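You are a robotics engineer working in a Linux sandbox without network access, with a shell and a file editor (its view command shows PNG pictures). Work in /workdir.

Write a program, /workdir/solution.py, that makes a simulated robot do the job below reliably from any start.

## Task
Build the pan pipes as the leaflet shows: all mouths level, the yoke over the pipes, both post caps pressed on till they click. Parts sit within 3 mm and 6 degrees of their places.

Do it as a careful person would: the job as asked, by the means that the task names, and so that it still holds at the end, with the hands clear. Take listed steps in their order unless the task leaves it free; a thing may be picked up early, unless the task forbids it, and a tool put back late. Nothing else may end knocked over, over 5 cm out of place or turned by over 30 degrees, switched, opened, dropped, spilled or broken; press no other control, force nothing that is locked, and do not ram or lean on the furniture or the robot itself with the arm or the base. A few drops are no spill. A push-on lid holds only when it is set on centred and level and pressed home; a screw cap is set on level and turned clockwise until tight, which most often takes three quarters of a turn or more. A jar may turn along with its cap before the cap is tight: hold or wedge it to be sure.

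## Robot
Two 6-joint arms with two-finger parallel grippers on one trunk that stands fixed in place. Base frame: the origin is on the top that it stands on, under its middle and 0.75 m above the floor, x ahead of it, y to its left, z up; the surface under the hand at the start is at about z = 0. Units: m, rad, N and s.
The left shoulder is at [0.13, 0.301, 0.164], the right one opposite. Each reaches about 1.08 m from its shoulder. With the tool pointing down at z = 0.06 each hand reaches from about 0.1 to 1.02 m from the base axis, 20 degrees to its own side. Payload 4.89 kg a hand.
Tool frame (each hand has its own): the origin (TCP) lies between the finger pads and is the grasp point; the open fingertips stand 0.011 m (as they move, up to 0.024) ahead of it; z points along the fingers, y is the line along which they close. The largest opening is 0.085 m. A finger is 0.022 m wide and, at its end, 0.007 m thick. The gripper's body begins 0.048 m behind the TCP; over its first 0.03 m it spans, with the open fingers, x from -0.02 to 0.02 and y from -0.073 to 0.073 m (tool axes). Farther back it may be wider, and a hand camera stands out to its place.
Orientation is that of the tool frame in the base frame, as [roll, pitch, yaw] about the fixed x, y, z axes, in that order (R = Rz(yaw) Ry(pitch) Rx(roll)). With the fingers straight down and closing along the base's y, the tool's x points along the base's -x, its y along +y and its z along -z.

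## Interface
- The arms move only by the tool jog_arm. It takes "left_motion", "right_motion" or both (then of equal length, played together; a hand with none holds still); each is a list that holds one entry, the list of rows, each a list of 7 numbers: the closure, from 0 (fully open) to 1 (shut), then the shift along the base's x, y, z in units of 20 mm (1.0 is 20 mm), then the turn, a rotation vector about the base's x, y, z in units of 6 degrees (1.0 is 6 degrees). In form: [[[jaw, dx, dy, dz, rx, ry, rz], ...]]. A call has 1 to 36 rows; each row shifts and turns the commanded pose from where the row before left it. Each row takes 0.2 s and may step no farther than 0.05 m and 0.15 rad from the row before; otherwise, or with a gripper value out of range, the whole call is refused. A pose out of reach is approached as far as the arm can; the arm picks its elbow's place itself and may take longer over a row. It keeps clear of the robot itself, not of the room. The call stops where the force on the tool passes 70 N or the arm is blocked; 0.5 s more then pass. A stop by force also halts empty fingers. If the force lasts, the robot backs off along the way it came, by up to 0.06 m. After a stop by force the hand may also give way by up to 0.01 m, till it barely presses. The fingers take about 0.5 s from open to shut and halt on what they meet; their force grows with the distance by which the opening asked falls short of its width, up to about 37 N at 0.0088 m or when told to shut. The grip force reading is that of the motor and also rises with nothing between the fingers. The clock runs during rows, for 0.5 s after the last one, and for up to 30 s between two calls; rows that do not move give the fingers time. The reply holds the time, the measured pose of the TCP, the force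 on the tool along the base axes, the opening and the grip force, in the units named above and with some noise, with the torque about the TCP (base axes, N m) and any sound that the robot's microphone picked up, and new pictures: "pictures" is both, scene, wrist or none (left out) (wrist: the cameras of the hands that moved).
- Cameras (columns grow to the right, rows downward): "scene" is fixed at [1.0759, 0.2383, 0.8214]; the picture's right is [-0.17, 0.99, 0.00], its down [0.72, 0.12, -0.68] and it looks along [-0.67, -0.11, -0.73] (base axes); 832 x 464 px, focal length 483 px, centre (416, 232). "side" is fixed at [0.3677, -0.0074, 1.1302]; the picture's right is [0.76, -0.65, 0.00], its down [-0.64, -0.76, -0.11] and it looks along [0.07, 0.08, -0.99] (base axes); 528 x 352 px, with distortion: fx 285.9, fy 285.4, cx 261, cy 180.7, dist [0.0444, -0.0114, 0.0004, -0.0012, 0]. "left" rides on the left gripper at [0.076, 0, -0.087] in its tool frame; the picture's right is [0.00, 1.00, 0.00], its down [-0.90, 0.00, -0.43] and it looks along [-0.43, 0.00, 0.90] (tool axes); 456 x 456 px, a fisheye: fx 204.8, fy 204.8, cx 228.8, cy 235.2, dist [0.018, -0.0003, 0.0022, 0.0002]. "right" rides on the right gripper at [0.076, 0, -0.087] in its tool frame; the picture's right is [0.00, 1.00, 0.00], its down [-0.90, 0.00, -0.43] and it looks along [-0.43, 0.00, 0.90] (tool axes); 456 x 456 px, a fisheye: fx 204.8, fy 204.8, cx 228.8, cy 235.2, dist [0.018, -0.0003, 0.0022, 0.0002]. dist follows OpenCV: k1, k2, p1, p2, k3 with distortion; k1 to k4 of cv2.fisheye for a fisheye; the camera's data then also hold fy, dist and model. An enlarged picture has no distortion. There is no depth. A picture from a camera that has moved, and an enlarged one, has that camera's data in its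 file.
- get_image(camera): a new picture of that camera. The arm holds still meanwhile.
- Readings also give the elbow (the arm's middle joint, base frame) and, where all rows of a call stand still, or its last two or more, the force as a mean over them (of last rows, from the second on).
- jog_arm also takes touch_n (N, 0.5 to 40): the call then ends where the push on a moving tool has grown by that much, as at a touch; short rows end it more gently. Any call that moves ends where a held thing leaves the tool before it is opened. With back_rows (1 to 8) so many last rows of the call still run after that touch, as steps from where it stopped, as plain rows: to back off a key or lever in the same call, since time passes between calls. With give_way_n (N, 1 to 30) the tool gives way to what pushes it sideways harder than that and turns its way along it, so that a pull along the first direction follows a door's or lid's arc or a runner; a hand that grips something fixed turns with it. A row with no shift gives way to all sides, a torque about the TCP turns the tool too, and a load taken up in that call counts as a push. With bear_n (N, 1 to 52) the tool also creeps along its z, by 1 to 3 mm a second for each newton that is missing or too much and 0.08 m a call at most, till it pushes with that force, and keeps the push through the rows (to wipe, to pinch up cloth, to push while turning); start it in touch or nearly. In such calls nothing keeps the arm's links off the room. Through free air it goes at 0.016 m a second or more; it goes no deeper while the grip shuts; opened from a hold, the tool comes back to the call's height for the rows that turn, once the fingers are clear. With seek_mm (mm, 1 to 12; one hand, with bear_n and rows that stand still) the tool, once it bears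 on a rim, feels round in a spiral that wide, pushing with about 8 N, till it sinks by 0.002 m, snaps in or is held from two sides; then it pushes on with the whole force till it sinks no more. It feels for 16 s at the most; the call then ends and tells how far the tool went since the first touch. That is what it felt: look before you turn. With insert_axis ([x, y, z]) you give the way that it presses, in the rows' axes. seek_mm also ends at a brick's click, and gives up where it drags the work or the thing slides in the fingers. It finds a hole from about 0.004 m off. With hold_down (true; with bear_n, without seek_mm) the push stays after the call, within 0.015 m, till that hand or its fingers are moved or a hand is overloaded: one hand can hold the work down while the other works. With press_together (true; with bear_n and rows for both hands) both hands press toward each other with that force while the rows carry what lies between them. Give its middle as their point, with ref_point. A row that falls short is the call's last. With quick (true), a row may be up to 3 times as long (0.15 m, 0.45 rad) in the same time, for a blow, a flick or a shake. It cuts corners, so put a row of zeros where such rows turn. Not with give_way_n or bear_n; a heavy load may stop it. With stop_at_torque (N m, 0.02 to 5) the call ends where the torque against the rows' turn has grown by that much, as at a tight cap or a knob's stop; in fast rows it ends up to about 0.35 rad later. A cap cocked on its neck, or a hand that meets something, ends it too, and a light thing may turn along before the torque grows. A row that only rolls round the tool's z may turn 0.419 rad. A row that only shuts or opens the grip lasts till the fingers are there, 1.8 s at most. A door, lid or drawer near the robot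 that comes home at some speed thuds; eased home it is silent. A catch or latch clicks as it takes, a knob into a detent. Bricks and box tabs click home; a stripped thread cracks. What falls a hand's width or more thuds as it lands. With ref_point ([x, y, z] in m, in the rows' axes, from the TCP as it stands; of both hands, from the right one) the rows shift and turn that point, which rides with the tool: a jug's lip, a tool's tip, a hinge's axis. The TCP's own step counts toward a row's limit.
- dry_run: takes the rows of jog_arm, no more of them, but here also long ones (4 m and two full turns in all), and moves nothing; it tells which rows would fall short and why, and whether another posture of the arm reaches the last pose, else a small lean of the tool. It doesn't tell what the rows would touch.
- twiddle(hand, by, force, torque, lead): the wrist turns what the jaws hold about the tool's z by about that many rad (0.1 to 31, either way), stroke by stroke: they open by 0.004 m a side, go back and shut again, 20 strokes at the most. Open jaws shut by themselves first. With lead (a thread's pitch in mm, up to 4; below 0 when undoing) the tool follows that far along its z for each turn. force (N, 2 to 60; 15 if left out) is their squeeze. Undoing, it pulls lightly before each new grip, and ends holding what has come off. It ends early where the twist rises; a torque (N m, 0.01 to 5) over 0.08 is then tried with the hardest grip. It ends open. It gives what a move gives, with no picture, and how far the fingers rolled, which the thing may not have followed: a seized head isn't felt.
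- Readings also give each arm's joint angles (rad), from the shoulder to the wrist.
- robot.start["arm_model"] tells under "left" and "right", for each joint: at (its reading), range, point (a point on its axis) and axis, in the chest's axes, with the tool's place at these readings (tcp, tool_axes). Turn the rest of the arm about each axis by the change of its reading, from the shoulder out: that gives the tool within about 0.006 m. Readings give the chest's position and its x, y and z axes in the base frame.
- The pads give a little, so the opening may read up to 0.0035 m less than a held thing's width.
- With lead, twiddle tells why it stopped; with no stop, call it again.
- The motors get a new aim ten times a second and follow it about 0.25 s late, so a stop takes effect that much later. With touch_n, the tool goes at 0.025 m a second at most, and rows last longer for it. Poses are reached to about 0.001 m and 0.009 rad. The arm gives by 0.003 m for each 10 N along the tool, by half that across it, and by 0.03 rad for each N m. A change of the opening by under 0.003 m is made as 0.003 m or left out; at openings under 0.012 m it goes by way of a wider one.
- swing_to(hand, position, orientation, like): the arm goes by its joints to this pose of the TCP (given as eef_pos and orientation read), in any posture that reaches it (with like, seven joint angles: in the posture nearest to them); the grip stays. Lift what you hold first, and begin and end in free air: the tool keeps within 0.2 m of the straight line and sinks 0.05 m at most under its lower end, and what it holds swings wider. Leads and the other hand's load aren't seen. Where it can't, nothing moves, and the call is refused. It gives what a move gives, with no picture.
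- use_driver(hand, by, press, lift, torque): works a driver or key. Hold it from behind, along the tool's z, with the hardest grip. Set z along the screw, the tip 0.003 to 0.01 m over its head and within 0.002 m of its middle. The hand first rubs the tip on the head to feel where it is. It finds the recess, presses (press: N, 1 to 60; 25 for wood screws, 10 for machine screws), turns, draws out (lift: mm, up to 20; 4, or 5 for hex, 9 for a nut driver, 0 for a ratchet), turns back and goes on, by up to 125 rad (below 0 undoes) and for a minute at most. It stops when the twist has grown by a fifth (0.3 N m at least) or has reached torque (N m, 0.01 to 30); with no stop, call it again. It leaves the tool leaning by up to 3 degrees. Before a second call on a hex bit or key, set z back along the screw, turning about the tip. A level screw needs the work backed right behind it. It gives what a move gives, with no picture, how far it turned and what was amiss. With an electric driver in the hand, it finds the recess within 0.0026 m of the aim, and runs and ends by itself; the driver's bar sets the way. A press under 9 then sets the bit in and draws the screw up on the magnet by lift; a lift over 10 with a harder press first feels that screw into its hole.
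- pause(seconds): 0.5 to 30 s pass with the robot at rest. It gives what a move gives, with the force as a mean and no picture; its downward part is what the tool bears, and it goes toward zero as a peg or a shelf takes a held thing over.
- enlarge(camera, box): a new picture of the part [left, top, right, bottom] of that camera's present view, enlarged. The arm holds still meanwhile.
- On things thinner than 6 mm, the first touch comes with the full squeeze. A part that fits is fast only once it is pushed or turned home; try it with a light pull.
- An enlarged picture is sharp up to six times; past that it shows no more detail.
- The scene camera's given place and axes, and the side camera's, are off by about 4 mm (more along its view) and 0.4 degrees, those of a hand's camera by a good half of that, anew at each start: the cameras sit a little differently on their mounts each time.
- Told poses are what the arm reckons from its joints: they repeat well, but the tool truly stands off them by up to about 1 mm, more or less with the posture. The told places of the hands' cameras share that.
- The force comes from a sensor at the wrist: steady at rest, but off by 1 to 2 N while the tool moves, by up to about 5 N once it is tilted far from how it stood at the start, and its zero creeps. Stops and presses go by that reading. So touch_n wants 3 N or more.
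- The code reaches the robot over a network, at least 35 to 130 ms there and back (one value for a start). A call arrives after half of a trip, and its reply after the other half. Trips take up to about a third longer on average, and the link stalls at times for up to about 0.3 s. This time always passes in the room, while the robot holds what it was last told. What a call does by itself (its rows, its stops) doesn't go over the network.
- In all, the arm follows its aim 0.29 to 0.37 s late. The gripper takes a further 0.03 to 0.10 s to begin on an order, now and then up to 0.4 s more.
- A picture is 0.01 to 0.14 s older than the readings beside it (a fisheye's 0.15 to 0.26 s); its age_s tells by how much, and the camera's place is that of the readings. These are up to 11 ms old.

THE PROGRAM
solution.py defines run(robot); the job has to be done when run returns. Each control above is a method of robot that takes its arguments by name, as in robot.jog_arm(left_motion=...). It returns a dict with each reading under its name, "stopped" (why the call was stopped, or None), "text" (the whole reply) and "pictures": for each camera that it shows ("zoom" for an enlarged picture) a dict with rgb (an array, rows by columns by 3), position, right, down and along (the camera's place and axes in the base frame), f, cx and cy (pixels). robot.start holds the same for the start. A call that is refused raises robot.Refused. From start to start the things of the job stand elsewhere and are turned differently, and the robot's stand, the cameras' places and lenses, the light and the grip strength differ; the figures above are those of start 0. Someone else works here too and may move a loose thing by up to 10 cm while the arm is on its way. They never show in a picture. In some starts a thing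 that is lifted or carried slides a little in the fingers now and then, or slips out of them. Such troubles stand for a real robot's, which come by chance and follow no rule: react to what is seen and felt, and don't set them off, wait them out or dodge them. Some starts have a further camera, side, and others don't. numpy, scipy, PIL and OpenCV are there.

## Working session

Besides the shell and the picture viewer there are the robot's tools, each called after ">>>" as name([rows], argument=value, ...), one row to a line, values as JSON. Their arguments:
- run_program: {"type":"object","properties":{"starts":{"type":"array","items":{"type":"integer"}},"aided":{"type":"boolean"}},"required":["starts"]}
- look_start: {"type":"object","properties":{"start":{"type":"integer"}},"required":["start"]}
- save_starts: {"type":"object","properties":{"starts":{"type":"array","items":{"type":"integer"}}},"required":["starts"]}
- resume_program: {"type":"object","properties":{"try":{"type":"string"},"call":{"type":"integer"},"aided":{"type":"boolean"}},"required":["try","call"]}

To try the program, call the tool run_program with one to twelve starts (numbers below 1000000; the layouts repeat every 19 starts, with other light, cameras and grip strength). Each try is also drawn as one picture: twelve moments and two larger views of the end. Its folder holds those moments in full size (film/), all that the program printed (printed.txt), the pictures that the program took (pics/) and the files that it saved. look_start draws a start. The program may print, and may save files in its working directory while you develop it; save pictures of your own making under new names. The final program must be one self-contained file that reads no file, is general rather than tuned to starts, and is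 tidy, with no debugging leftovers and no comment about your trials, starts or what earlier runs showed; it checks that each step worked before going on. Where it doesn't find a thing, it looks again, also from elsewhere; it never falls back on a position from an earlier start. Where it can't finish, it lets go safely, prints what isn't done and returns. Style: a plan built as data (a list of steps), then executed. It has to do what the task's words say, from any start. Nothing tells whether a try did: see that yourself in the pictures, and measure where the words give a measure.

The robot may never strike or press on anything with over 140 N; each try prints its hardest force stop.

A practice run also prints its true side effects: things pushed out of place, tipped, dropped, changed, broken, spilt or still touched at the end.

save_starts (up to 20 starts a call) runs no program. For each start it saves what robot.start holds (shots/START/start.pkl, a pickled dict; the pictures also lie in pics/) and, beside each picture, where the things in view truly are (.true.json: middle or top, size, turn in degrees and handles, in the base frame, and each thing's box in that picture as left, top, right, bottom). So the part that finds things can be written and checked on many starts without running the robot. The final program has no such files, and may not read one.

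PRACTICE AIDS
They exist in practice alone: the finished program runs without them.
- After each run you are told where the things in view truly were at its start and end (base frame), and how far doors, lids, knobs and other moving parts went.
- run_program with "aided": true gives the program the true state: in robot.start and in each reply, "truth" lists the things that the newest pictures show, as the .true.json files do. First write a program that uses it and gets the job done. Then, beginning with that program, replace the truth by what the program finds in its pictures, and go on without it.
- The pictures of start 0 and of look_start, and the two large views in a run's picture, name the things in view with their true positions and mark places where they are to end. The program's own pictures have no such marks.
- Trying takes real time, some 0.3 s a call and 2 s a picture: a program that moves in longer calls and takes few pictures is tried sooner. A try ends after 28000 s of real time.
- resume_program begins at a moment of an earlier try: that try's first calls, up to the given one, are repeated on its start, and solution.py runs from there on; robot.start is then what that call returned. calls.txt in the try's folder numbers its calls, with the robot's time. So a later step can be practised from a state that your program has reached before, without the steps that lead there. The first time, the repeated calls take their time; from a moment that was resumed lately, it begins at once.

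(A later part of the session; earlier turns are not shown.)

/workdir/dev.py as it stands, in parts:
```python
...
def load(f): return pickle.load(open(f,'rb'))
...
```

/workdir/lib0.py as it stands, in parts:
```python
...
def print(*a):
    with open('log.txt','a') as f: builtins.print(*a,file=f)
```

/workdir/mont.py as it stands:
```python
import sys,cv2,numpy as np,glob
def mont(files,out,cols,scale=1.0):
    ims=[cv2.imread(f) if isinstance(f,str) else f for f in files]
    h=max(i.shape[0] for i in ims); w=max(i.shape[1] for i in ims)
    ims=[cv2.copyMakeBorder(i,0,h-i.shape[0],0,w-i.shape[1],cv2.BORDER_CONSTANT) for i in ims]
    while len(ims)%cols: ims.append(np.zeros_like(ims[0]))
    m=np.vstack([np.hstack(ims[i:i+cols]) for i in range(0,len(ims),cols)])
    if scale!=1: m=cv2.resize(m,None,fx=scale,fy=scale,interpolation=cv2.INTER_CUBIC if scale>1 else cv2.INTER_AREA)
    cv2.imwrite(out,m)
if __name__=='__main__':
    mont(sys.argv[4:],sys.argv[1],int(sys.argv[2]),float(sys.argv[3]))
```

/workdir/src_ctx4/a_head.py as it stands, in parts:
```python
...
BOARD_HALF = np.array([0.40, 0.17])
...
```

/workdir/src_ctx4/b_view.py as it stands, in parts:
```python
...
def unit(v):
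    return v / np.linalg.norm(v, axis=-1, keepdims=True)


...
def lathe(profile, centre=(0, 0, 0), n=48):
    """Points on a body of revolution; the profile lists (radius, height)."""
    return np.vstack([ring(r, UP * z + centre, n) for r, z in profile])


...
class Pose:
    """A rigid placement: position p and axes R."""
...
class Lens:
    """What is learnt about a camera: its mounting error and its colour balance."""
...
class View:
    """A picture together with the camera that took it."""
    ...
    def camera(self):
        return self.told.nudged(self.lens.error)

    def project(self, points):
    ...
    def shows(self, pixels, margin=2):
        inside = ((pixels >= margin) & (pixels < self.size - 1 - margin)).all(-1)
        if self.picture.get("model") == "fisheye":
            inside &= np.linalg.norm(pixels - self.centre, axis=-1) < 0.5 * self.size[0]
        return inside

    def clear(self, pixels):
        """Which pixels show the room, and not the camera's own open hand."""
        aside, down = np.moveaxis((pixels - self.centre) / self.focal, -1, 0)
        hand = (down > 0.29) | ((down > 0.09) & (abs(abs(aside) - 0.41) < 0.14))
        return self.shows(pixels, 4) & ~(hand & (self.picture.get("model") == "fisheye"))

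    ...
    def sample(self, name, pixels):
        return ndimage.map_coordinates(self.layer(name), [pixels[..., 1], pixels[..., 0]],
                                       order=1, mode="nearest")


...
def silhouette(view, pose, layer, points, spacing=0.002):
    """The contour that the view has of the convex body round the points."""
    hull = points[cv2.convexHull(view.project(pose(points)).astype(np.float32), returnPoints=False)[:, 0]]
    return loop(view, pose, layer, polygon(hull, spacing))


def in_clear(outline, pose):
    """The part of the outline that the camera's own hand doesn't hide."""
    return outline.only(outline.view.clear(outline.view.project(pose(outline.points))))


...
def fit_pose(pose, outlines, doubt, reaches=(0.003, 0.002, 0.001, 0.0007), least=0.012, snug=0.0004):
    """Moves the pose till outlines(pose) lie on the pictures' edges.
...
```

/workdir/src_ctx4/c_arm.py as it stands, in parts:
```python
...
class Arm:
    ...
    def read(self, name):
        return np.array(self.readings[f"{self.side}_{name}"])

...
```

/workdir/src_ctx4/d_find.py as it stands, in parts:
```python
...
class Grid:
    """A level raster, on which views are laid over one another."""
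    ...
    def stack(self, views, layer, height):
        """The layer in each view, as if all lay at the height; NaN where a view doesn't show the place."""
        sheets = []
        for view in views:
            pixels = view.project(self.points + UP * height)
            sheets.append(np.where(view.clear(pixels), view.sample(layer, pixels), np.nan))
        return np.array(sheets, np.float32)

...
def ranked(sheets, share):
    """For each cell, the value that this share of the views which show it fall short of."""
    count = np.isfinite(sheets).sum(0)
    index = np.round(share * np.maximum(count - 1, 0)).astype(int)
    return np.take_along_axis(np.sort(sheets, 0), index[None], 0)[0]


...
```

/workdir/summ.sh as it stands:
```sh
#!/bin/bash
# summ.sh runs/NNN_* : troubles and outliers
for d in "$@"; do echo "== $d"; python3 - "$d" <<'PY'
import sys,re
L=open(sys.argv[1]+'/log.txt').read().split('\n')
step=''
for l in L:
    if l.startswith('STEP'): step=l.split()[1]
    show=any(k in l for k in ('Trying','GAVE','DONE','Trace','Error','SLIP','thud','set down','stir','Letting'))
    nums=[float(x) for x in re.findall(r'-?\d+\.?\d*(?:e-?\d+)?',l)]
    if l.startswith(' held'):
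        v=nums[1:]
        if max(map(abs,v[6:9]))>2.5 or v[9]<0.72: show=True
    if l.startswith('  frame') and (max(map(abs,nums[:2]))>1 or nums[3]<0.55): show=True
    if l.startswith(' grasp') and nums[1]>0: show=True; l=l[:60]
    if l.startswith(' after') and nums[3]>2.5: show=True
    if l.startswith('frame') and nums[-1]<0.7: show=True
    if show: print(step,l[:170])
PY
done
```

>>> run_program(starts=[35,36,47,58,48,56])

```text
start 35: the program ran to its end; ended at 541 s after 344 calls; force stops 0; side effects: none; picture: runs/026_start35/film.png
truly, at the start (base frame, m): do pipe middle [0.405, 0.37, 0.096], turned -90.0 degrees; re pipe middle [0.305, -0.05, 0.087], turned -90.0 degrees; mi pipe middle [0.305, 0.44, 0.079], turned -90.0 degrees; fa pipe middle [0.405, -0.12, 0.075], turned -90.0 degrees; sol pipe middle [0.305, 0.37, 0.069], turned -90.0 degrees; la pipe middle [0.305, -0.19, 0.063], turned -90.0 degrees; si pipe middle [0.305, 0.51, 0.057], turned -90.0 degrees; high do pipe middle [0.405, -0.05, 0.055], turned -90.0 degrees; high re pipe middle [0.405, 0.44, 0.051], turned -90.0 degrees; pipe yoke middle [0.215, 0.16, 0.025], turned -90.0 degrees; post cap middle [0.435, 0.164, 0.017], turned 51.0 degrees; post cap middle [0.249, -0.012, 0.017], turned 6.0 degrees; bar lamp arm middle [0.475, 0.946, 0.322], turned to -0.0 degrees (shut 0.0, open 50.0); pan pipe frame middle [0.36, 0.16, 0.09], turned -90.0 degrees; battery charger middle [0.578, 0.07, 0.014], turned -90.0 degrees; electric pencil sharpener start key middle [0.555, 0.312, 0.112], slid to -0.0 (shut 0.0, open 0.003)
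truly, at the end (base frame, m): do pipe middle [0.36, 0.242, 0.11], turned -90.0 degrees; re pipe middle [0.36, 0.221, 0.119], turned -90.0 degrees; mi pipe middle [0.36, 0.201, 0.127], turned -90.0 degrees; fa pipe middle [0.36, 0.181, 0.131], turned -90.0 degrees; sol pipe middle [0.361, 0.16, 0.137], turned -90.0 degrees; la pipe middle [0.361, 0.14, 0.143], turned -90.0 degrees; si pipe middle [0.36, 0.119, 0.148], turned -90.0 degrees; high do pipe middle [0.36, 0.099, 0.151], turned -90.0 degrees; high re pipe middle [0.36, 0.078, 0.155], turned -90.0 degrees; pipe yoke middle [0.36, 0.159, 0.159], turned -90.0 degrees; post cap middle [0.36, 0.054, 0.171], turned 52.0 degrees; post cap middle [0.36, 0.266, 0.171], turned 7.0 degrees; pan pipe frame middle [0.36, 0.16, 0.09], turned -90.0 degrees; rubber stamp middle [0.23, -1.0, 0.034], turned -90.0 degrees; pan pipe work board middle [0.325, 0.16, 0.016], turned -90.0 degrees; record card middle [0.23, -0.867, 0.001], turned -86.0 degrees
truly, parts that move: bar lamp arm turns from 0 (shut) to 50 (open) degrees: -0 at the start, -0 to -0 on the way, -0 at the end; electric pencil sharpener start key slides from 0 (shut) to 3 (open) mm: -0 at the start, -0 to -0 on the way, -0 at the end; bar lamp switch turns from 0 (shut) to 24 (open) degrees: -0 at the start, -0 to -0 on the way, -0 at the end; electric pencil sharpener shavings drawer slides from 0 (shut) to 70 (open) mm: 0 at the start, 0 to 0 on the way, 0 at the end; label printer battery cover turns from 0 (shut) to 115 (open) degrees: 0 at the start, 0 to 0 on the way, 0 at the end; label printer letter q key slides from 0 (shut) to 3 (open) mm: -0 at the start, -0 to -0 on the way, -0 at the end; label printer letter w key slides from 0 (shut) to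 3 (open) mm: -0 at the start, -0 to -0 on the way, -0 at the end; label printer letter a key slides from 0 (shut) to 3 (open) mm: -0 at the start, -0 to -0 on the way, -0 at the end

start 36: the program ran to its end; ended at 546 s after 329 calls; force stops 0; side effects: none; picture: runs/026_start36/film.png
truly, at the start (base frame, m): do pipe middle [0.405, 0.52, 0.096], turned -90.0 degrees; re pipe middle [0.305, 0.1, 0.087], turned -90.0 degrees; mi pipe middle [0.305, 0.59, 0.079], turned -90.0 degrees; fa pipe middle [0.405, 0.03, 0.075], turned -90.0 degrees; sol pipe middle [0.305, 0.52, 0.069], turned -90.0 degrees; la pipe middle [0.305, -0.04, 0.063], turned -90.0 degrees; si pipe middle [0.305, 0.66, 0.057], turned -90.0 degrees; high do pipe middle [0.405, 0.1, 0.055], turned -90.0 degrees; high re pipe middle [0.405, 0.59, 0.051], turned -90.0 degrees; pipe yoke middle [0.215, 0.31, 0.025], turned -90.0 degrees; post cap middle [0.321, 0.488, 0.017], turned 165.0 degrees; post cap middle [0.48, -0.034, 0.017], turned -133.0 degrees; headphones middle [0.122, 0.945, 0.02], turned 100.0 degrees; bar lamp arm middle [0.475, 1.096, 0.322], turned to -0.0 degrees (shut 0.0, open 50.0); battery charger middle [0.578, 0.22, 0.014], turned -90.0 degrees; wireless charging pad middle [0.58, -0.02, 0.006], turned -90.0 degrees
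truly, at the end (base frame, m): do pipe middle [0.36, 0.392, 0.11], turned -90.0 degrees; re pipe middle [0.36, 0.372, 0.119], turned -102.0 degrees; mi pipe middle [0.36, 0.351, 0.127], turned -90.0 degrees; fa pipe middle [0.361, 0.33, 0.131], turned -90.0 degrees; sol pipe middle [0.36, 0.31, 0.137], turned -90.0 degrees; la pipe middle [0.361, 0.289, 0.143], turned -90.0 degrees; si pipe middle [0.36, 0.269, 0.148], turned -78.0 degrees; high do pipe middle [0.36, 0.249, 0.151], turned -90.0 degrees; high re pipe middle [0.36, 0.228, 0.155], turned -90.0 degrees; pipe yoke middle [0.36, 0.309, 0.159], turned -90.0 degrees; post cap middle [0.36, 0.416, 0.171], turned 144.0 degrees; post cap middle [0.36, 0.204, 0.171], turned -178.0 degrees; pan pipe frame middle [0.36, 0.31, 0.09], turned -90.0 degrees; rubber stamp middle [0.23, -0.85, 0.034], turned -90.0 degrees; pan pipe work board middle [0.325, 0.31, 0.016], turned -90.0 degrees; battery charger middle [0.578, 0.22, 0.014], turned -90.0 degrees
truly, parts that move: bar lamp arm turns from 0 (shut) to 50 (open) degrees: -0 at the start, -0 to -0 on the way, -0 at the end; bar lamp switch turns from 0 (shut) to 24 (open) degrees: -0 at the start, -0 to -0 on the way, -0 at the end; electric pencil sharpener start key slides from 0 (shut) to 3 (open) mm: -0 at the start, -0 to -0 on the way, -0 at the end; electric pencil sharpener shavings drawer slides from 0 (shut) to 70 (open) mm: 0 at the start, 0 to 0 on the way, 0 at the end; label printer battery cover turns from 0 (shut) to 115 (open) degrees: 0 at the start, 0 to 0 on the way, 0 at the end; label printer letter q key slides from 0 (shut) to 3 (open) mm: -0 at the start, -0 to -0 on the way, -0 at the end; label printer letter w key slides from 0 (shut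) to 3 (open) mm: -0 at the start, -0 to -0 on the way, -0 at the end; label printer letter a key slides from 0 (shut) to 3 (open) mm: -0 at the start, -0 to -0 on the way, -0 at the end

start 47: the program ran to its end; ended at 532 s after 319 calls; force stops 0; side effects: none; picture: runs/026_start47/film.png
truly, at the start (base frame, m): do pipe middle [0.405, 0.52, 0.096], turned -90.0 degrees; re pipe middle [0.305, 0.1, 0.087], turned -90.0 degrees; mi pipe middle [0.305, 0.59, 0.079], turned -90.0 degrees; fa pipe middle [0.405, 0.03, 0.075], turned -90.0 degrees; sol pipe middle [0.305, 0.52, 0.069], turned -90.0 degrees; la pipe middle [0.305, -0.04, 0.063], turned -90.0 degrees; si pipe middle [0.305, 0.66, 0.057], turned -90.0 degrees; high do pipe middle [0.405, 0.1, 0.055], turned -90.0 degrees; high re pipe middle [0.405, 0.59, 0.051], turned -90.0 degrees; pipe yoke middle [0.215, 0.31, 0.025], turned -90.0 degrees; post cap middle [0.471, 0.341, 0.017], turned 36.0 degrees; post cap middle [0.491, 0.246, 0.017], turned -164.0 degrees; electric pencil sharpener start key middle [0.555, 0.462, 0.112], slid to -0.0 (shut 0.0, open 0.003); label printer battery cover middle [0.351, -0.155, 0.032], turned to 0.0 degrees (shut 0.0, open 115.0); pan pipe frame middle [0.36, 0.31, 0.09], turned -90.0 degrees; label printer letter q key middle [0.285, -0.132, 0.026], slid to -0.0 (shut 0.0, open 0.003)
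truly, at the end (base frame, m): do pipe middle [0.36, 0.392, 0.11], turned -90.0 degrees; re pipe middle [0.36, 0.372, 0.119], turned -90.0 degrees; mi pipe middle [0.361, 0.351, 0.127], turned -90.0 degrees; fa pipe middle [0.36, 0.331, 0.131], turned -90.0 degrees; sol pipe middle [0.36, 0.31, 0.137], turned -74.0 degrees; la pipe middle [0.361, 0.29, 0.143], turned -90.0 degrees; si pipe middle [0.36, 0.269, 0.148], turned -90.0 degrees; high do pipe middle [0.361, 0.248, 0.151], turned -90.0 degrees; high re pipe middle [0.361, 0.228, 0.155], turned -90.0 degrees; pipe yoke middle [0.36, 0.31, 0.159], turned -90.0 degrees; post cap middle [0.36, 0.416, 0.171], turned 37.0 degrees; post cap middle [0.36, 0.204, 0.171], turned -164.0 degrees; pan pipe frame middle [0.36, 0.31, 0.09], turned -90.0 degrees; rubber stamp middle [0.23, -0.85, 0.034], turned -90.0 degrees; pan pipe work board middle [0.325, 0.31, 0.016], turned -90.0 degrees; battery charger middle [0.578, 0.22, 0.014], turned -90.0 degrees
truly, parts that move: electric pencil sharpener start key slides from 0 (shut) to 3 (open) mm: -0 at the start, -0 to -0 on the way, -0 at the end; label printer battery cover turns from 0 (shut) to 115 (open) degrees: 0 at the start, 0 to 0 on the way, 0 at the end; label printer letter q key slides from 0 (shut) to 3 (open) mm: -0 at the start, -0 to -0 on the way, -0 at the end; electric pencil sharpener shavings drawer slides from 0 (shut) to 70 (open) mm: 0 at the start, 0 to 0 on the way, 0 at the end; label printer letter w key slides from 0 (shut) to 3 (open) mm: -0 at the start, -0 to -0 on the way, -0 at the end; label printer letter a key slides from 0 (shut) to 3 (open) mm: -0 at the start, -0 to -0 on the way, -0 at the end; label printer letter z key slides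 from 0 (shut) to 3 (open) mm: -0 at the start, -0 to -0 on the way, -0 at the end

start 58: the program ran to its end; ended at 655 s after 383 calls; force stops 0; side effects: none; picture: runs/026_start58/film.png
truly, at the start (base frame, m): do pipe middle [0.405, 0.52, 0.096], turned -90.0 degrees; re pipe middle [0.305, 0.1, 0.087], turned -90.0 degrees; mi pipe middle [0.305, 0.59, 0.079], turned -90.0 degrees; fa pipe middle [0.405, 0.03, 0.075], turned -90.0 degrees; sol pipe middle [0.305, 0.52, 0.069], turned -90.0 degrees; la pipe middle [0.305, -0.04, 0.063], turned -90.0 degrees; si pipe middle [0.305, 0.66, 0.057], turned -90.0 degrees; high do pipe middle [0.405, 0.1, 0.055], turned -90.0 degrees; high re pipe middle [0.405, 0.59, 0.051], turned -90.0 degrees; pipe yoke middle [0.215, 0.31, 0.025], turned -90.0 degrees; post cap middle [0.283, 0.379, 0.017], turned -155.0 degrees; post cap middle [0.44, 0.188, 0.017], turned -69.0 degrees; electric pencil sharpener start key middle [0.555, 0.462, 0.112], slid to -0.0 (shut 0.0, open 0.003); pan pipe frame middle [0.36, 0.31, 0.09], turned -90.0 degrees; electric pencil sharpener middle [0.59, 0.45, 0.055], turned -90.0 degrees; label printer battery cover middle [0.351, -0.155, 0.032], turned to 0.0 degrees (shut 0.0, open 115.0)
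truly, at the end (base frame, m): do pipe middle [0.36, 0.392, 0.11], turned -90.0 degrees; re pipe middle [0.36, 0.371, 0.119], turned -82.0 degrees; mi pipe middle [0.36, 0.351, 0.127], turned -90.0 degrees; fa pipe middle [0.36, 0.331, 0.131], turned -90.0 degrees; sol pipe middle [0.36, 0.31, 0.137], turned -90.0 degrees; la pipe middle [0.36, 0.29, 0.143], turned -90.0 degrees; si pipe middle [0.36, 0.269, 0.148], turned -111.0 degrees; high do pipe middle [0.36, 0.248, 0.151], turned -73.0 degrees; high re pipe middle [0.36, 0.228, 0.155], turned -90.0 degrees; pipe yoke middle [0.361, 0.31, 0.159], turned -90.0 degrees; post cap middle [0.36, 0.204, 0.171], turned -159.0 degrees; post cap middle [0.36, 0.416, 0.171], turned -69.0 degrees; pan pipe frame middle [0.36, 0.31, 0.09], turned -90.0 degrees; rubber stamp middle [0.23, -0.85, 0.034], turned -90.0 degrees; pan pipe work board middle [0.325, 0.31, 0.016], turned -90.0 degrees; battery charger middle [0.578, 0.22, 0.014], turned -90.0 degrees
truly, parts that move: electric pencil sharpener start key slides from 0 (shut) to 3 (open) mm: -0 at the start, -0 to -0 on the way, -0 at the end; label printer battery cover turns from 0 (shut) to 115 (open) degrees: 0 at the start, 0 to 0 on the way, 0 at the end; electric pencil sharpener shavings drawer slides from 0 (shut) to 70 (open) mm: 0 at the start, 0 to 0 on the way, 0 at the end; label printer letter q key slides from 0 (shut) to 3 (open) mm: -0 at the start, -0 to -0 on the way, -0 at the end; label printer letter w key slides from 0 (shut) to 3 (open) mm: -0 at the start, -0 to -0 on the way, -0 at the end; label printer letter a key slides from 0 (shut) to 3 (open) mm: -0 at the start, -0 to -0 on the way, -0 at the end; label printer letter z key slides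 from 0 (shut) to 3 (open) mm: -0 at the start, -0 to -0 on the way, -0 at the end; label printer power key slides from 0 (shut) to 3 (open) mm: -0 at the start, -0 to -0 on the way, -0 at the end

start 48: the program ran to its end; ended at 610 s after 365 calls; force stops 0; side effects: none; picture: runs/026_start48/film.png
truly, at the start (base frame, m): do pipe middle [0.405, 0.37, 0.096], turned -90.0 degrees; re pipe middle [0.305, -0.05, 0.087], turned -90.0 degrees; mi pipe middle [0.305, 0.44, 0.079], turned -90.0 degrees; fa pipe middle [0.405, -0.12, 0.075], turned -90.0 degrees; sol pipe middle [0.305, 0.37, 0.069], turned -90.0 degrees; la pipe middle [0.305, -0.19, 0.063], turned -90.0 degrees; si pipe middle [0.305, 0.51, 0.057], turned -90.0 degrees; high do pipe middle [0.405, -0.05, 0.055], turned -90.0 degrees; high re pipe middle [0.405, 0.44, 0.051], turned -90.0 degrees; pipe yoke middle [0.215, 0.16, 0.025], turned -90.0 degrees; post cap middle [0.146, 0.188, 0.008], turned 139.0 degrees; post cap middle [0.287, 0.201, 0.017], turned -126.0 degrees; bar lamp arm middle [0.475, 0.946, 0.322], turned to -0.0 degrees (shut 0.0, open 50.0); bar lamp middle [0.475, 0.845, 0.142], turned 0.0 degrees; pan pipe frame middle [0.36, 0.16, 0.09], turned -90.0 degrees; bar lamp switch middle [0.44, 0.845, 0.023], turned to -0.0 degrees (shut 0.0, open 24.0)
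truly, at the end (base frame, m): do pipe middle [0.36, 0.242, 0.11], turned -90.0 degrees; re pipe middle [0.361, 0.221, 0.119], turned -90.0 degrees; mi pipe middle [0.36, 0.201, 0.127], turned -90.0 degrees; fa pipe middle [0.361, 0.18, 0.131], turned -90.0 degrees; sol pipe middle [0.36, 0.16, 0.137], turned -76.0 degrees; la pipe middle [0.361, 0.14, 0.143], turned -90.0 degrees; si pipe middle [0.36, 0.118, 0.148], turned -90.0 degrees; high do pipe middle [0.361, 0.098, 0.151], turned -90.0 degrees; high re pipe middle [0.361, 0.078, 0.155], turned -79.0 degrees; pipe yoke middle [0.361, 0.16, 0.159], turned -90.0 degrees; post cap middle [0.36, 0.266, 0.171], turned 124.0 degrees; post cap middle [0.36, 0.054, 0.171], turned -123.0 degrees; pan pipe frame middle [0.36, 0.16, 0.09], turned -90.0 degrees; rubber stamp middle [0.23, -1.0, 0.034], turned -90.0 degrees; pan pipe work board middle [0.325, 0.16, 0.016], turned -90.0 degrees; record card middle [0.23, -0.867, 0.001], turned -86.0 degrees
truly, parts that move: bar lamp arm turns from 0 (shut) to 50 (open) degrees: -0 at the start, -0 to -0 on the way, -0 at the end; bar lamp switch turns from 0 (shut) to 24 (open) degrees: -0 at the start, -0 to -0 on the way, -0 at the end; electric pencil sharpener start key slides from 0 (shut) to 3 (open) mm: -0 at the start, -0 to -0 on the way, -0 at the end; electric pencil sharpener shavings drawer slides from 0 (shut) to 70 (open) mm: 0 at the start, 0 to 0 on the way, 0 at the end; label printer battery cover turns from 0 (shut) to 115 (open) degrees: 0 at the start, 0 to 0 on the way, 0 at the end; label printer letter q key slides from 0 (shut) to 3 (open) mm: -0 at the start, -0 to -0 on the way, -0 at the end; label printer letter w key slides from 0 (shut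) to 3 (open) mm: -0 at the start, -0 to -0 on the way, -0 at the end; label printer letter a key slides from 0 (shut) to 3 (open) mm: -0 at the start, -0 to -0 on the way, -0 at the end

start 56: the program ran to its end; ended at 643 s after 383 calls; force stops 0; side effects: none; picture: runs/026_start56/film.png
truly, at the start (base frame, m): do pipe middle [0.405, 0.32, 0.096], turned -90.0 degrees; re pipe middle [0.305, -0.1, 0.087], turned -90.0 degrees; mi pipe middle [0.305, 0.39, 0.079], turned -90.0 degrees; fa pipe middle [0.405, -0.17, 0.075], turned -90.0 degrees; sol pipe middle [0.305, 0.32, 0.069], turned -90.0 degrees; la pipe middle [0.305, -0.24, 0.063], turned -90.0 degrees; si pipe middle [0.305, 0.46, 0.057], turned -90.0 degrees; high do pipe middle [0.405, -0.1, 0.055], turned -90.0 degrees; high re pipe middle [0.405, 0.39, 0.051], turned -90.0 degrees; pipe yoke middle [0.215, 0.11, 0.025], turned -90.0 degrees; post cap middle [0.182, 0.415, 0.017], turned 78.0 degrees; post cap middle [0.238, -0.032, 0.017], turned -41.0 degrees; bar lamp arm middle [0.475, 0.896, 0.322], turned to -0.0 degrees (shut 0.0, open 50.0); battery charger plug middle [0.745, -0.05, 0.075], turned -90.0 degrees; battery charger middle [0.578, 0.02, 0.014], turned -90.0 degrees; battery charger cord middle [0.695, -0.016, 0.011]
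truly, at the end (base frame, m): do pipe middle [0.36, 0.192, 0.11], turned -97.0 degrees; re pipe middle [0.36, 0.171, 0.119], turned -90.0 degrees; mi pipe middle [0.36, 0.151, 0.127], turned -90.0 degrees; fa pipe middle [0.36, 0.131, 0.131], turned -90.0 degrees; sol pipe middle [0.36, 0.11, 0.137], turned -90.0 degrees; la pipe middle [0.36, 0.09, 0.143], turned -90.0 degrees; si pipe middle [0.36, 0.069, 0.148], turned -110.0 degrees; high do pipe middle [0.36, 0.048, 0.151], turned -90.0 degrees; high re pipe middle [0.36, 0.028, 0.155], turned -90.0 degrees; pipe yoke middle [0.359, 0.11, 0.159], turned -90.0 degrees; post cap middle [0.466, 0.243, 0.017], turned 57.0 degrees; post cap middle [0.238, -0.032, 0.017], turned -41.0 degrees; electric pencil sharpener start key middle [0.555, 0.262, 0.112], slid to -0.0 (shut 0.0, open 0.003); electric pencil sharpener middle [0.59, 0.25, 0.055], turned -90.0 degrees; electric pencil sharpener shavings drawer middle [0.579, 0.25, 0.019], slid to 0.0 (shut 0.0, open 0.07); pan pipe frame middle [0.36, 0.11, 0.09], turned -90.0 degrees
truly, parts that move: bar lamp arm turns from 0 (shut) to 50 (open) degrees: -0 at the start, -0 to -0 on the way, -0 at the end; card terminal six key slides from 0 (shut) to 3 (open) mm: -0 at the start, -0 to -0 on the way, -0 at the end; card terminal three key slides from 0 (shut) to 3 (open) mm: -0 at the start, -0 to -0 on the way, -0 at the end; electric pencil sharpener start key slides from 0 (shut) to 3 (open) mm: -0 at the start, -0 to -0 on the way, -0 at the end; electric pencil sharpener shavings drawer slides from 0 (shut) to 70 (open) mm: 0 at the start, 0 to 0 on the way, 0 at the end; label printer battery cover turns from 0 (shut) to 115 (open) degrees: 0 at the start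, 0 to 0 on the way, 0 at the end; label printer letter q key slides from 0 (shut) to 3 (open) mm: -0 at the start, -0 to -0 on the way, -0 at the end; label printer letter w key slides from 0 (shut) to 3 (open) mm: -0 at the start, -0 to -0 on the way, -0 at the end
```

```bash
cd /workdir && ./summ.sh runs/026_* | cut -c1-150 | grep -v stir; sed -n '/STEP 12/,$p' runs/026_start56/log.txt | cut -c1-220
```

```text
== runs/026_start35
5  after [360.  180.1  66.9] 2.6 None [-0.1  0.4  0.6]
8  after [360.4 118.8 105. ] 4.8 None [0.3 1.  1.3]
9  after [360.1  98.2 109.6] 4.5 None [0.3 1.3 0.5]
10  after [360.5  77.5 119.2] 5.2 None [0.4 1.3 0.4]
14  grasp post cap 232 22 1.02 9.0
14  set down [466.1 -10.1  24. ] 0.05689999999999998
16 DONE 541.0
== runs/026_start36
11  grasp yoke 90 22 0.92 9.0
14 Trying to put on the second cap: the post cap is not where it was.
16 DONE 546.0
== runs/026_start47
11  grasp yoke 90 22 0.92 9.0
11  held 20 [ 1.6 -0.3 -3.8] [-0.  50.9 -3.9] [ 1.2 -0.3 -3.7] 0.78 0.032 0 0.05
12  grasp post cap 112 15 0.8 9.0
12  set down [465.3 480.2  24. ] 0.056999999999999995
16 DONE 532.1
== runs/026_start48
12  grasp post cap 180 15 1.03 0.0
12  set down [185.5 149.1  24. ] 0.05710000000000001
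12 Trying to put on the first cap: the post cap is not where it was.
14  grasp post cap 22 30 1.11 9.0
14  set down [225.5 169.2  24. ] 0.056799999999999976
16 DONE 609.6
== runs/026_start56
12  grasp post cap 142 30 1.06 9.0
12  set down [385.8 460.3  24. ] 0.08670000000000001
12    SLIP 455.6 [385.5 460.7 178. ] stopped in row 5 (left hand): the held thing left the tool; the commanded pose is now the measured one
12 Trying to put on the first cap: the part slipped out of the fingers.
12 Trying to put on the first cap: the post cap is not where it was.
12  held 21 [ 0.9 -0.5  4.1] [0. 0. 0.] [ 0.9 -0.5  4.1] 0.77 0.0196 0 0
12  held 22 [ 0.7 -0.   2.9] [0. 0. 0.] [ 0.7 -0.   2.9] 0.81 0.0196 0 0
12 Trying to put on the first cap: the cap did not go onto its post.
12 GAVE UP
12  set down [466.  240.4  24. ] 0.23410090770108116
== runs/026_start58
2  after [360.3 392.4  29.1] 6.0 None [1.  0.  1.4]
3  after [360.  371.7  49.5] 8.5 None [ 0.5 -0.1  1.3]
4  after [359.9 351.8  66.7] 9.7 None [ 0.7 -0.3  1.4]
5  after [360.1 330.3  73. ] 8.8 None [0.8 0.  0.7]
6  after [359.6 310.1  86.2] 8.5 None [ 1.1 -0.4  1.1]
7  after [360.  289.8  97. ] 7.4 None [ 0.7 -0.3  1.4]
8  after [359.1 269.3 108.1] 7.9 None [ 0.9 -0.2  0.8]
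9  after [360.1 249.1 112.5] 7.5 None [0.5 0.1 1.5]
10  after [359.8 227.7 121.4] 7.4 None [0.8 0.  1. ]
11  grasp yoke 90 22 0.92 9.0
12  grasp post cap 82 45 1.92 9.0
12  set down [225.1 160.2  24. ] 0.20579999999999996
12 Trying to put on the first cap: the post cap is not where it was.
12  grasp post cap 98 15 0.83 9.0
12  set down [465.1 160.5  24. ] 0.05790000000000002
16 DONE 654.5
STEP 12 put on the first cap 419.7
 grasp post cap 142 30 1.06 9.0
  cap [182.7 414.5  24. ] 1.0 1.0
  cap [182.4 414.6  24. ] 1.0 1.0
 width 0.0161 37.2 [-0.2  0.2 -0.6]
 set down [385.8 460.3  24. ] 0.08670000000000001
 down [385.5 460.8  23.7] [-0.3  0.3 -0.5]
 grasp post cap 90 0 0.04 9.0
  cap [385.9 461.   24. ] 1.0 1.0
  cap [385.7 460.8  24. ] 1.0 1.0
 width 0.0156 36.7 [-0.1 -0.1 -0.6]
   SLIP 455.6 [385.5 460.7 178. ] stopped in row 5 (left hand): the held thing left the tool; the commanded pose is now the measured one
Trying to put on the first cap: the part slipped out of the fingers.
find frame [361.1 110.3   0. ] -89.94730854229762 0.13346785
frame [360.3 109.8   0. ] -90.03203967780914 0.81
caps [(0.28, array([347.8, 448.3,  24. ])), (0.27, array([238.3, -29.8,  24. ])), (0.07, array([494. , 218.4,  24. ])), (0.07, array([160.2,  58.1,  24. ])), (0.07, array([160.2, 104.1,  24. ])), (0.07, array([492.1, 154
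 grasp post cap 165 0 0.07 9.0
  cap [347.6 449.5  24. ] 0.7 0.67
  cap [347.5 449.5  24. ] 0.63 0.62
Trying to put on the first cap: the post cap is not where it was.
find frame [361.1 110.3   0. ] -89.94730854229762 0.13402809
frame [360.3 109.9   0. ] -89.95595896009705 0.81
caps [(0.28, array([347.8, 448.3,  24. ])), (0.28, array([240.3, -31.8,  24. ])), (0.08, array([ 244.5, -285.8,   24. ])), (0.08, array([ 274.5, -283.8,   24. ])), (0.07, array([160.2,  78.1,  24. ])), (0.07, array([161.
 grasp post cap 165 0 0.07 9.0
  cap [347.8 449.3  24. ] 0.72 0.66
  cap [347.3 449.6  24. ] 0.66 0.62
 width 0.0196 36.9 [0.1 0.4 0. ]
 held 21 [ 0.9 -0.5  4.1] [0. 0. 0.] [ 0.9 -0.5  4.1] 0.77 0.0196 0 0
  frame [ 0.3 -0.3  0. ] 0.74
 miss [ 0.1 -0.1 -0. ]
 lower [360.7 215.7 190.6] stopped in row 2 (le [0.2 0.4 1.1] [-6.  0.  1.]
 stir [360.7 216.  190.5] None [-0.5  0.5  2.5]
 lower [360.9 216.1 190.5] stopped in row 2 (le [0.4 0.4 0.3] [-6.  0.  1.]
 stir [360.3 215.4 190.6] None [0.2 0.8 1.8]
 lower [360.4 215.4 190.6] stopped in row 2 (le [0.8 0.4 0. ] [-2.  6.  0.]
 stir [360.  215.4 190.5] None [ 0.6 -1.1  1.7]
 lower [360.1 215.4 190.5] stopped in row 2 (le [ 0.1  0.7 -0.1] [-13.  -3.   0.]
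 held 22 [ 0.7 -0.   2.9] [0. 0. 0.] [ 0.7 -0.   2.9] 0.81 0.0196 0 0
  frame [-0.2  0.1  0. ] 0.8
 miss [ 0.8 -0.3 -0. ]
 miss [ 0.2 -0.1 -0. ]
 lower [360.4 215.7 190.2] stopped in row 3 (le [-0.1  0.1  0.5] [-6.  0.  0.]
 stir [361.6 215.7 189.6] None [-0.2  0.2  3.3]
 lower [361.7 215.7 189.6] stopped in row 2 (le [0.  0.2 1. ] [-2. -3.  1.]
 stir [360.8 214.8 189.6] None [-0.8  0.3  3.2]
 lower [360.8 215.  189.6] stopped in row 2 (le [0.1 0.6 0.5] [-10.  -6.   0.]
 stir [361.1 215.8 189.5] None [1.8 1.2 2.5]
 lower [361.1 215.8 189.5] stopped in row 2 (le [0.  0.2 0.5] [-8. -5. -1.]
 held 23 [ 0.4 -0.3  1.8] [0. 0. 0.] [ 0.4 -0.3  1.8] 0.79 0.0191 0 0
  frame [ 0.1 -0.1  0. ] 0.86
 miss [ 1.  -0.4 -0. ]
 miss [-0.3 -0.1 -0. ]
 lower [360.7 215.7 189.2] stopped in row 3 (le [0.  1.  0.1] [-17.  -1.   0.]
 stir [361.4 215.3 189. ] None [0.6 3.8 3.4]
 lower [361.5 215.3 189. ] stopped in row 2 (le [0.8 1.4 1. ] [-22.   4.   1.]
 stir [360.9 214.3 189. ] None [-0.6  0.4  3.1]
 lower [361.  214.3 189. ] stopped in row 2 (le [0.  0.6 0.9] [-9. -6.  0.]
 stir [361.4 215.  188.7] None [-2.4 -0.6  6.2]
 lower [361.6 215.1 188.7] stopped in row 3 (le [0.7 0.7 0.6] [-14.   5.   0.]
Trying to put on the first cap: the cap did not go onto its post.
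GAVE UP
 set down [466.  240.4  24. ] 0.23410090770108116
 down [465.5 240.8  24.5] [0.4 0.9 0.7]
```

```bash
cd /workdir && for s in 36 48 58; do echo "== $s"; grep -B7 -A6 "not where it was" runs/026_start$s/log.txt | cut -c1-200; grep -m1 "^caps" runs/026_start$s/log.txt | cut -c1-200; done
```

```text
== 36
   HEARD snap 444.3 [359.8 415.5 202.2]
 press 25 [-0.  -0.5  0.2] [-4.9 -1.2 25.1]
   again [-0.5  0.9 -9.2]
  cap [359.9 415.8 178. ] 0.87 0.83
STEP 14 put on the second cap 449.0
 grasp post cap 270 0 0.03 9.0
  cap [486.1 -12.3  24. ] 0.27 0.27
Trying to put on the second cap: the post cap is not where it was.
find frame [359.  309.9   0. ] -90.01416925109844 0.13307318
frame [359.8 310.    0. ] -90.15851390505307 0.93
caps [(0.21, array([437.9,   3.9,  24. ])), (0.07, array([160.1, 445.9,  24. ])), (0.07, array([160. , 419.9,  24. ])), (0.07, array([492.1, 465.9,  24. ])), (0.07, array([492.1, 623.9,  24. ])), (0.0
 grasp post cap 315 0 0.07 9.0
  cap [436.3   2.6  24. ] 1.0 0.98
  cap [435.9   3.1  24. ] 1.0 0.91
caps [(0.24, array([322.1, 487.9,  24. ])), (0.19, array([481.9, -32.1,  24. ])), (0.13, array([298.1, 557.9,  24. ])), (0.12, array([292.1, 729.9,  15. ])), (0.12, array([414.1, 615.9,  24. ])), (0.1
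== 48
  cap [146.4 187.8  15. ] 0.91 0.98
  cap [146.5 188.   15. ] 0.8 0.98
 width 0.016 20.8 [ 0.4 -0.1  0.2]
 set down [185.5 149.1  24. ] 0.05710000000000001
 down [185.8 149.5  23.8] [ 1.  -0.2  0.4]
 grasp post cap 90 0 0.03 9.0
  cap [165.4 146.9  24. ] 0.12 0.14
Trying to put on the first cap: the post cap is not where it was.
find frame [360.5 159.4   0. ] -89.89792979559236 0.13464817
frame [360.  159.8   0. ] -89.8917094368054 0.84
caps [(0.24, array([229.5, 179.2,  24. ])), (0.23, array([287.4, 201.3,  24. ])), (0.08, array([159.8, -37. ,  24. ])), (0.07, array([ 168.2, -236.9,   24. ])), (0.07, array([159.7,  23. ,  24. ])), (
 grasp post cap 90 0 0.04 9.0
  cap [228.1 178.2  24. ] 1.0 1.0
  cap [228.1 177.9  24. ] 1.0 1.0
caps [(0.22, array([145.4, 189. ,  15. ])), (0.22, array([287.4, 203.3,  24. ])), (0.13, array([295.9, -76.7,  24. ])), (0.13, array([ 298.2, -234.7,   24. ])), (0.11, array([ 408. , -152.5,   24. ]))
== 58
  cap [283.1 379.8  24. ] 1.0 0.97
  cap [283.2 379.3  24. ] 1.0 0.98
 width 0.016 35.9 [ 1.8 -2.8  1. ]
 set down [225.1 160.2  24. ] 0.20579999999999996
 down [224.7 160.3  24. ] [ 0.9 -2.1  0.4]
 grasp post cap 90 0 0.03 9.0
  cap [207.2 143.3  24. ] 0.02 0.0
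Trying to put on the first cap: the post cap is not where it was.
find frame [359.9 310.4   0. ] -89.94654498895471 0.1328336
frame [360.  310.1   0. ] -89.97858067575189 0.84
caps [(0.28, array([441. , 190.4,  24. ])), (0.26, array([219.1,  98.2,  24. ])), (0.07, array([160.8, 438.2,  24. ])), (0.07, array([492.8, 422.5,  24. ])), (0.07, array([160.8, 414.2,  24. ])), (0.0
 grasp post cap 98 15 0.83 9.0
  cap [440.1 188.3  24. ] 1.0 0.98
  cap [440.  188.2  24. ] 1.0 1.0
caps [(0.29, array([282.9, 380.3,  24. ])), (0.28, array([441. , 190.4,  24. ])), (0.13, array([414.6, 616.4,  24. ])), (0.13, array([409.2,  -1.6,  24. ])), (0.13, array([290.5, 732.3,  15. ])), (0.1
```

```bash
cd /workdir && cat > dropset.py <<'E'
exec(open('/workdir/dev.py').read())
def dropset(d):
    T,Z,V,err,gain,bp,bR,fp,fR,stands,fitted=load(f'/workdir/runs/{d}/drops.pkl')
    lens=Lens(); lens.error=err; lens.gain=gain; lens.calibrated=True
    return dict(T=T,Z=[(t,[View(p,lens) for p in zs]) for t,zs in Z],V=[View(p,lens) for p in V],lens=lens,board=Pose(bp,bR),frame=Pose(fp,fR),stands=stands,fitted=fitted)
SETS=['025_start3','025_start2','025_start9','025_start16']
E
cat > /tmp/a.py <<'E'
exec(open('/workdir/dropset.py').read())
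ims=[]
for d in SETS:
    S=dropset(d); print(d,S['fitted'])
    for t in S['T']:
        if (t['name'].endswith(' pipe') and t['tilt']>3) or t['name'] in('post cap','pipe yoke'): print('  ',t['name'],np.array(t['centre'])*1000,t['yaw'],t['tilt'],t['size'],[k for k in t if k not in('name','centre','yaw','tilt','size','box')])
    g=Grid(S['board'],BOARD_HALF+(.12,.2),.002)
    st=g.stack(S['V'],'gold',.017)
    ims.append(np.hstack([np.clip(np.nan_to_num(ranked(st,s)).T*800+40,0,255) for s in (0.3,0.6)]))
cv2.imwrite('v/t.png',np.vstack(ims).astype(np.uint8))
E
python3 /tmp/a.py
```

```text
025_start3 [False, False, False, True, False, True, True, False, False]
   do pipe [437. 329.  17.] 167.0 90 [0.016, 0.016, 0.174] ['foot_top_z']
   mi pipe [297. 397.  79.] -56.0 9 [0.016, 0.016, 0.14] ['foot_top_z']
   sol pipe [249. 226.  17.] -179.0 90 [0.016, 0.016, 0.119] ['foot_top_z']
   pipe yoke [274. 103.  13.] -92.0 0 [0.236, 0.032, 0.008] ['foot_top_z']
   post cap [444. 288.  17.] 149.0 90 [0.016, 0.016, 0.015] ['foot_top_z']
   post cap [464. -32.  17.] 170.0 90 [0.016, 0.016, 0.015] ['foot_top_z']
025_start2 [True, False, True, False, False, True, False, False, False]
   re pipe [298.  44.  87.] -72.0 8 [0.016, 0.016, 0.156] ['foot_top_z']
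   mi pipe [357. 304. 127.] -87.0 5 [0.016, 0.016, 0.14] ['foot_top_z']
   sol pipe [408. 286.  57.] 54.0 136 [0.016, 0.016, 0.119] ['foot_top_z']
   si pipe [488. 342.  17.] -93.0 90 [0.016, 0.016, 0.097] ['foot_top_z']
   pipe yoke [323. 241.  86.] 45.0 58 [0.236, 0.032, 0.008] ['foot_top_z']
   post cap [409. 154.  17.] -3.0 90 [0.016, 0.016, 0.015] ['foot_top_z']
   post cap [333.  39.  17.] -97.0 90 [0.016, 0.016, 0.015] ['foot_top_z']
025_start9 [False, False, True, True, True, False, True, True, False]
   do pipe [497. 424.  17.] 35.0 96 [0.016, 0.016, 0.174] ['foot_top_z']
   re pipe [510. 455.  24.] 170.0 102 [0.016, 0.016, 0.156] ['foot_top_z']
   pipe yoke [359. 311. 168.] -91.0 5 [0.236, 0.032, 0.008] ['foot_top_z']
   post cap [270. 365.  17.] -114.0 90 [0.016, 0.016, 0.015] ['foot_top_z']
   post cap [492. 246.  17.] -165.0 0 [0.016, 0.016, 0.015] ['foot_top_z']
025_start16 [False, False, True, False, True, True, False, True, False]
   do pipe [464. 196.  17.] 165.0 90 [0.016, 0.016, 0.174] ['foot_top_z']
   re pipe [251.  76.  17.] -123.0 90 [0.016, 0.016, 0.156] ['foot_top_z']
   fa pipe [512. 165.  21.] 34.0 102 [0.016, 0.016, 0.133] ['foot_top_z']
   high re pipe [456.  92.  17.] -89.0 90 [0.016, 0.016, 0.083] ['foot_top_z']
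   pipe yoke [361. 160. 159.] -90.0 0 [0.236, 0.032, 0.008] ['foot_top_z']
   post cap [479. 149.  17.] 63.0 90 [0.016, 0.016, 0.015] ['foot_top_z']
   post cap [350. 298.  17.] 10.0 90 [0.016, 0.016, 0.015] ['foot_top_z']
```

View /workdir/v/t.png

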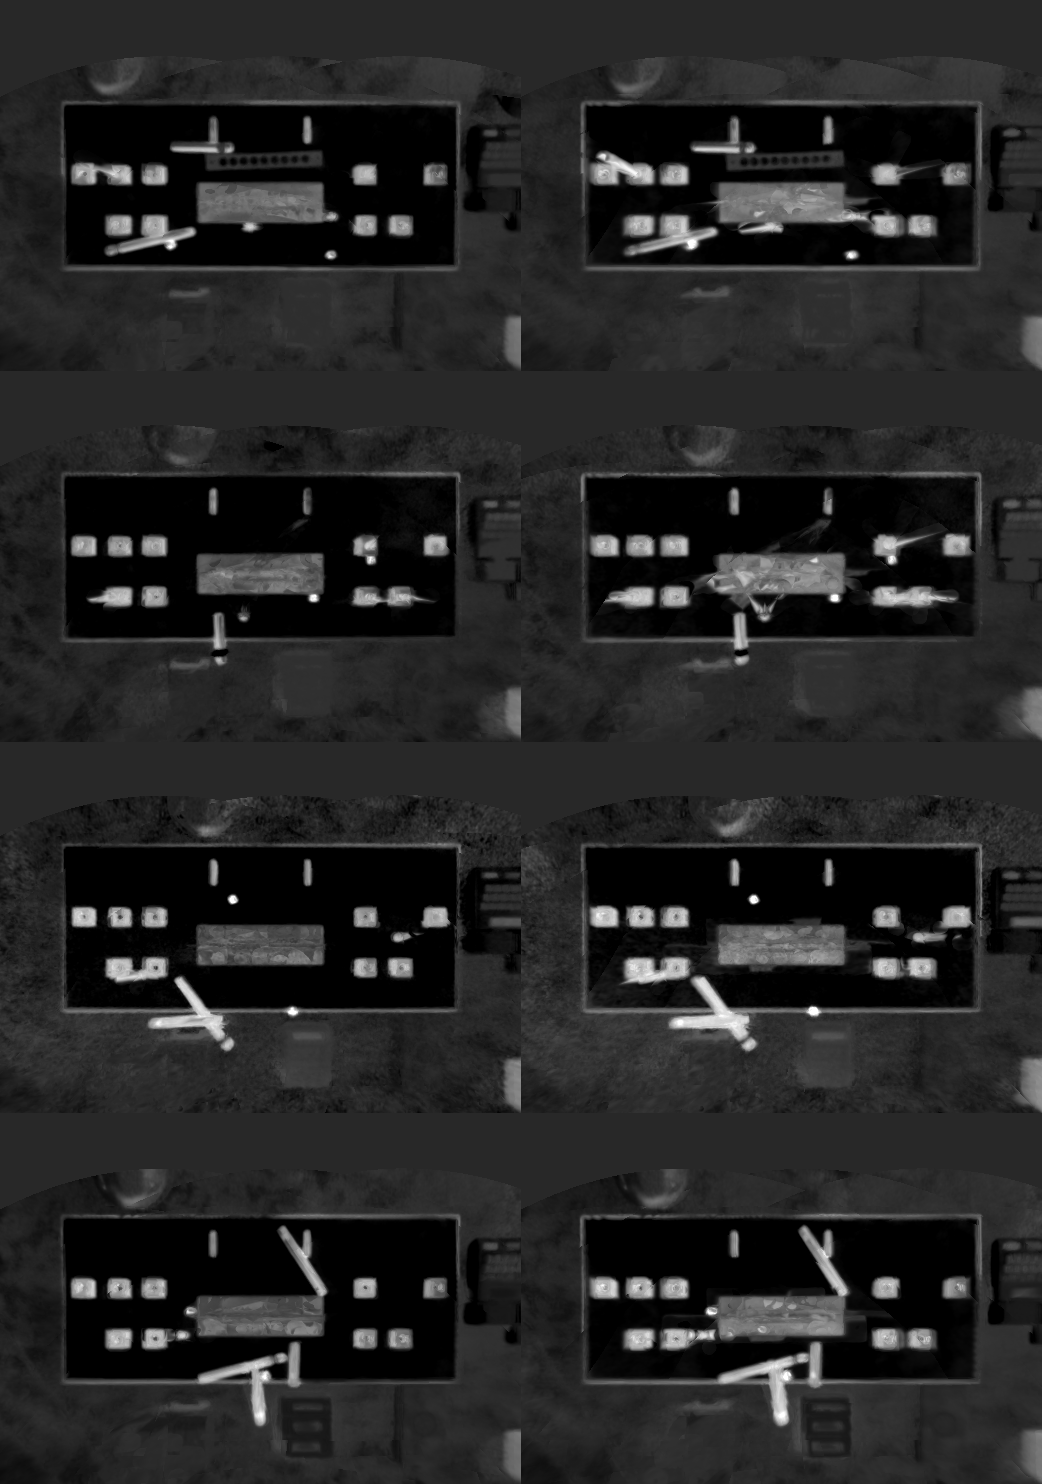

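```bash
cd /workdir && cat > /tmp/b.py <<'E'
exec(open('/workdir/dropset.py').read())
def lying(middle,yaw,pitch,L):
    z=np.array([np.cos(yaw)*np.cos(pitch),np.sin(yaw)*np.cos(pitch),np.sin(pitch)]); y=np.array([-np.sin(yaw),np.cos(yaw),0])
    return Pose(middle+z*L/2,np.c_[np.cross(y,z),y,z])
def tube(L): return lathe([(.007,-L),(.008,.001-L),(.008,0)],n=24)
out=[]
for d in SETS:
    S=dropset(d)
    for t,zs in S['Z']:
        if not t['name'].endswith(' pipe') or not 80<t['tilt']<110: continue
        L=t['size'][2]; c=np.array(t['centre']); best=(0,None)
        for yaw in np.radians(np.arange(0,180,6)):
          for pitch in {np.radians(t['tilt']-90),-np.radians(t['tilt']-90)}:
            p=lying(c,yaw,pitch,L); s=0
            for v in S['V']:
                u=v.project(p(np.linspace((0,0,0),(0,0,-L),20))); s+=(np.clip(v.sample('gold',u),0,.2)*v.clear(u)).sum()
            if s>best[0]: best=(s,p)
        p,share=fit_pose(best[1],lambda p:[in_clear(silhouette(v,p,'gold',tube(L),.004),p) for v in S['V']],[.005,.005,.005,.05,.05,0],(.006,.004,.002),snug=.001)
        print(d,t['name'],(p((0,0,-L/2))-c)*1000,np.degrees(p.lean),share,len(zs))
        out.append((d,t,p.p,p.R))
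pickle.dump(out,open('/tmp/lying.pkl','wb'))
rows=[]
for d,t,pp,pR in out:
    S=dropset(d); zs=[z for tt,z in S['Z'] if tt['name']==t['name']][0]; p=Pose(pp,pR); L=t['size'][2]; row=[]
    for end,sg in((0,1),(-L,-1)):
        e=p((0,0,end)); vs=sorted([v for v in zs if v.shows(v.project(e))],key=lambda v:-sg*unit(v.camera.p-e)@p.R[:,2])
        for v in (vs[:2]+[None]*2)[:2]:
            if v is None: row.append(np.zeros((150,150,3),np.uint8)); continue
            u=v.project(p((0,0,end-sg*.01))); r=int(.025*v.focal[0]/np.linalg.norm(e-v.camera.p))
            row.append(cv2.resize(cv2.getRectSubPix(v.picture['rgb'][:,:,::-1].copy(),(2*r,2*r),tuple(map(float,u))),(150,150),interpolation=cv2.INTER_CUBIC))
            cv2.putText(row[-1],f"{t['name'][:-5]} {sg*unit(v.camera.p-e)@p.R[:,2]:.2f} r{r}",(2,12),0,.4,(255,255,255))
    rows.append(np.hstack(row))
rows+= [0*rows[0]]*(len(rows)%2)
h=len(rows)//2
cv2.imwrite('v/t.png',np.hstack([np.vstack(rows[:h]),np.vstack(rows[h:])]))
E
python3 /tmp/b.py
```

```text
025_start3 do pipe [-0.07 -0.49  1.15] 89.9741460185698 0.3686382393397524 4
025_start3 sol pipe [ 0.88 -0.76 -0.41] 90.90184885771693 0.39571150097465885 4
025_start2 si pipe [-0.48  0.84  1.78] 90.50607956574524 0.2918287937743191 4
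025_start9 do pipe [-0.3  -2.12  0.93] 83.60875374035618 0.25296442687747034 4
025_start9 re pipe [-0.23 -0.3   1.88] 100.8994139258909 0.15950069348127602 4
025_start16 do pipe [-0.06 -0.68  1.71] 90.96112666285573 0.27455919395465994 4
025_start16 re pipe [-0.53  0.76 -1.37] 89.37782882744084 0.2841269841269841 4
025_start16 fa pipe [ 0.05 -0.28 -0.92] 79.5794471394303 0.23595505617977527 4
025_start16 high re pipe [-0.2  -0.2   0.94] 86.95590913102579 0.2552742616033755 4
```

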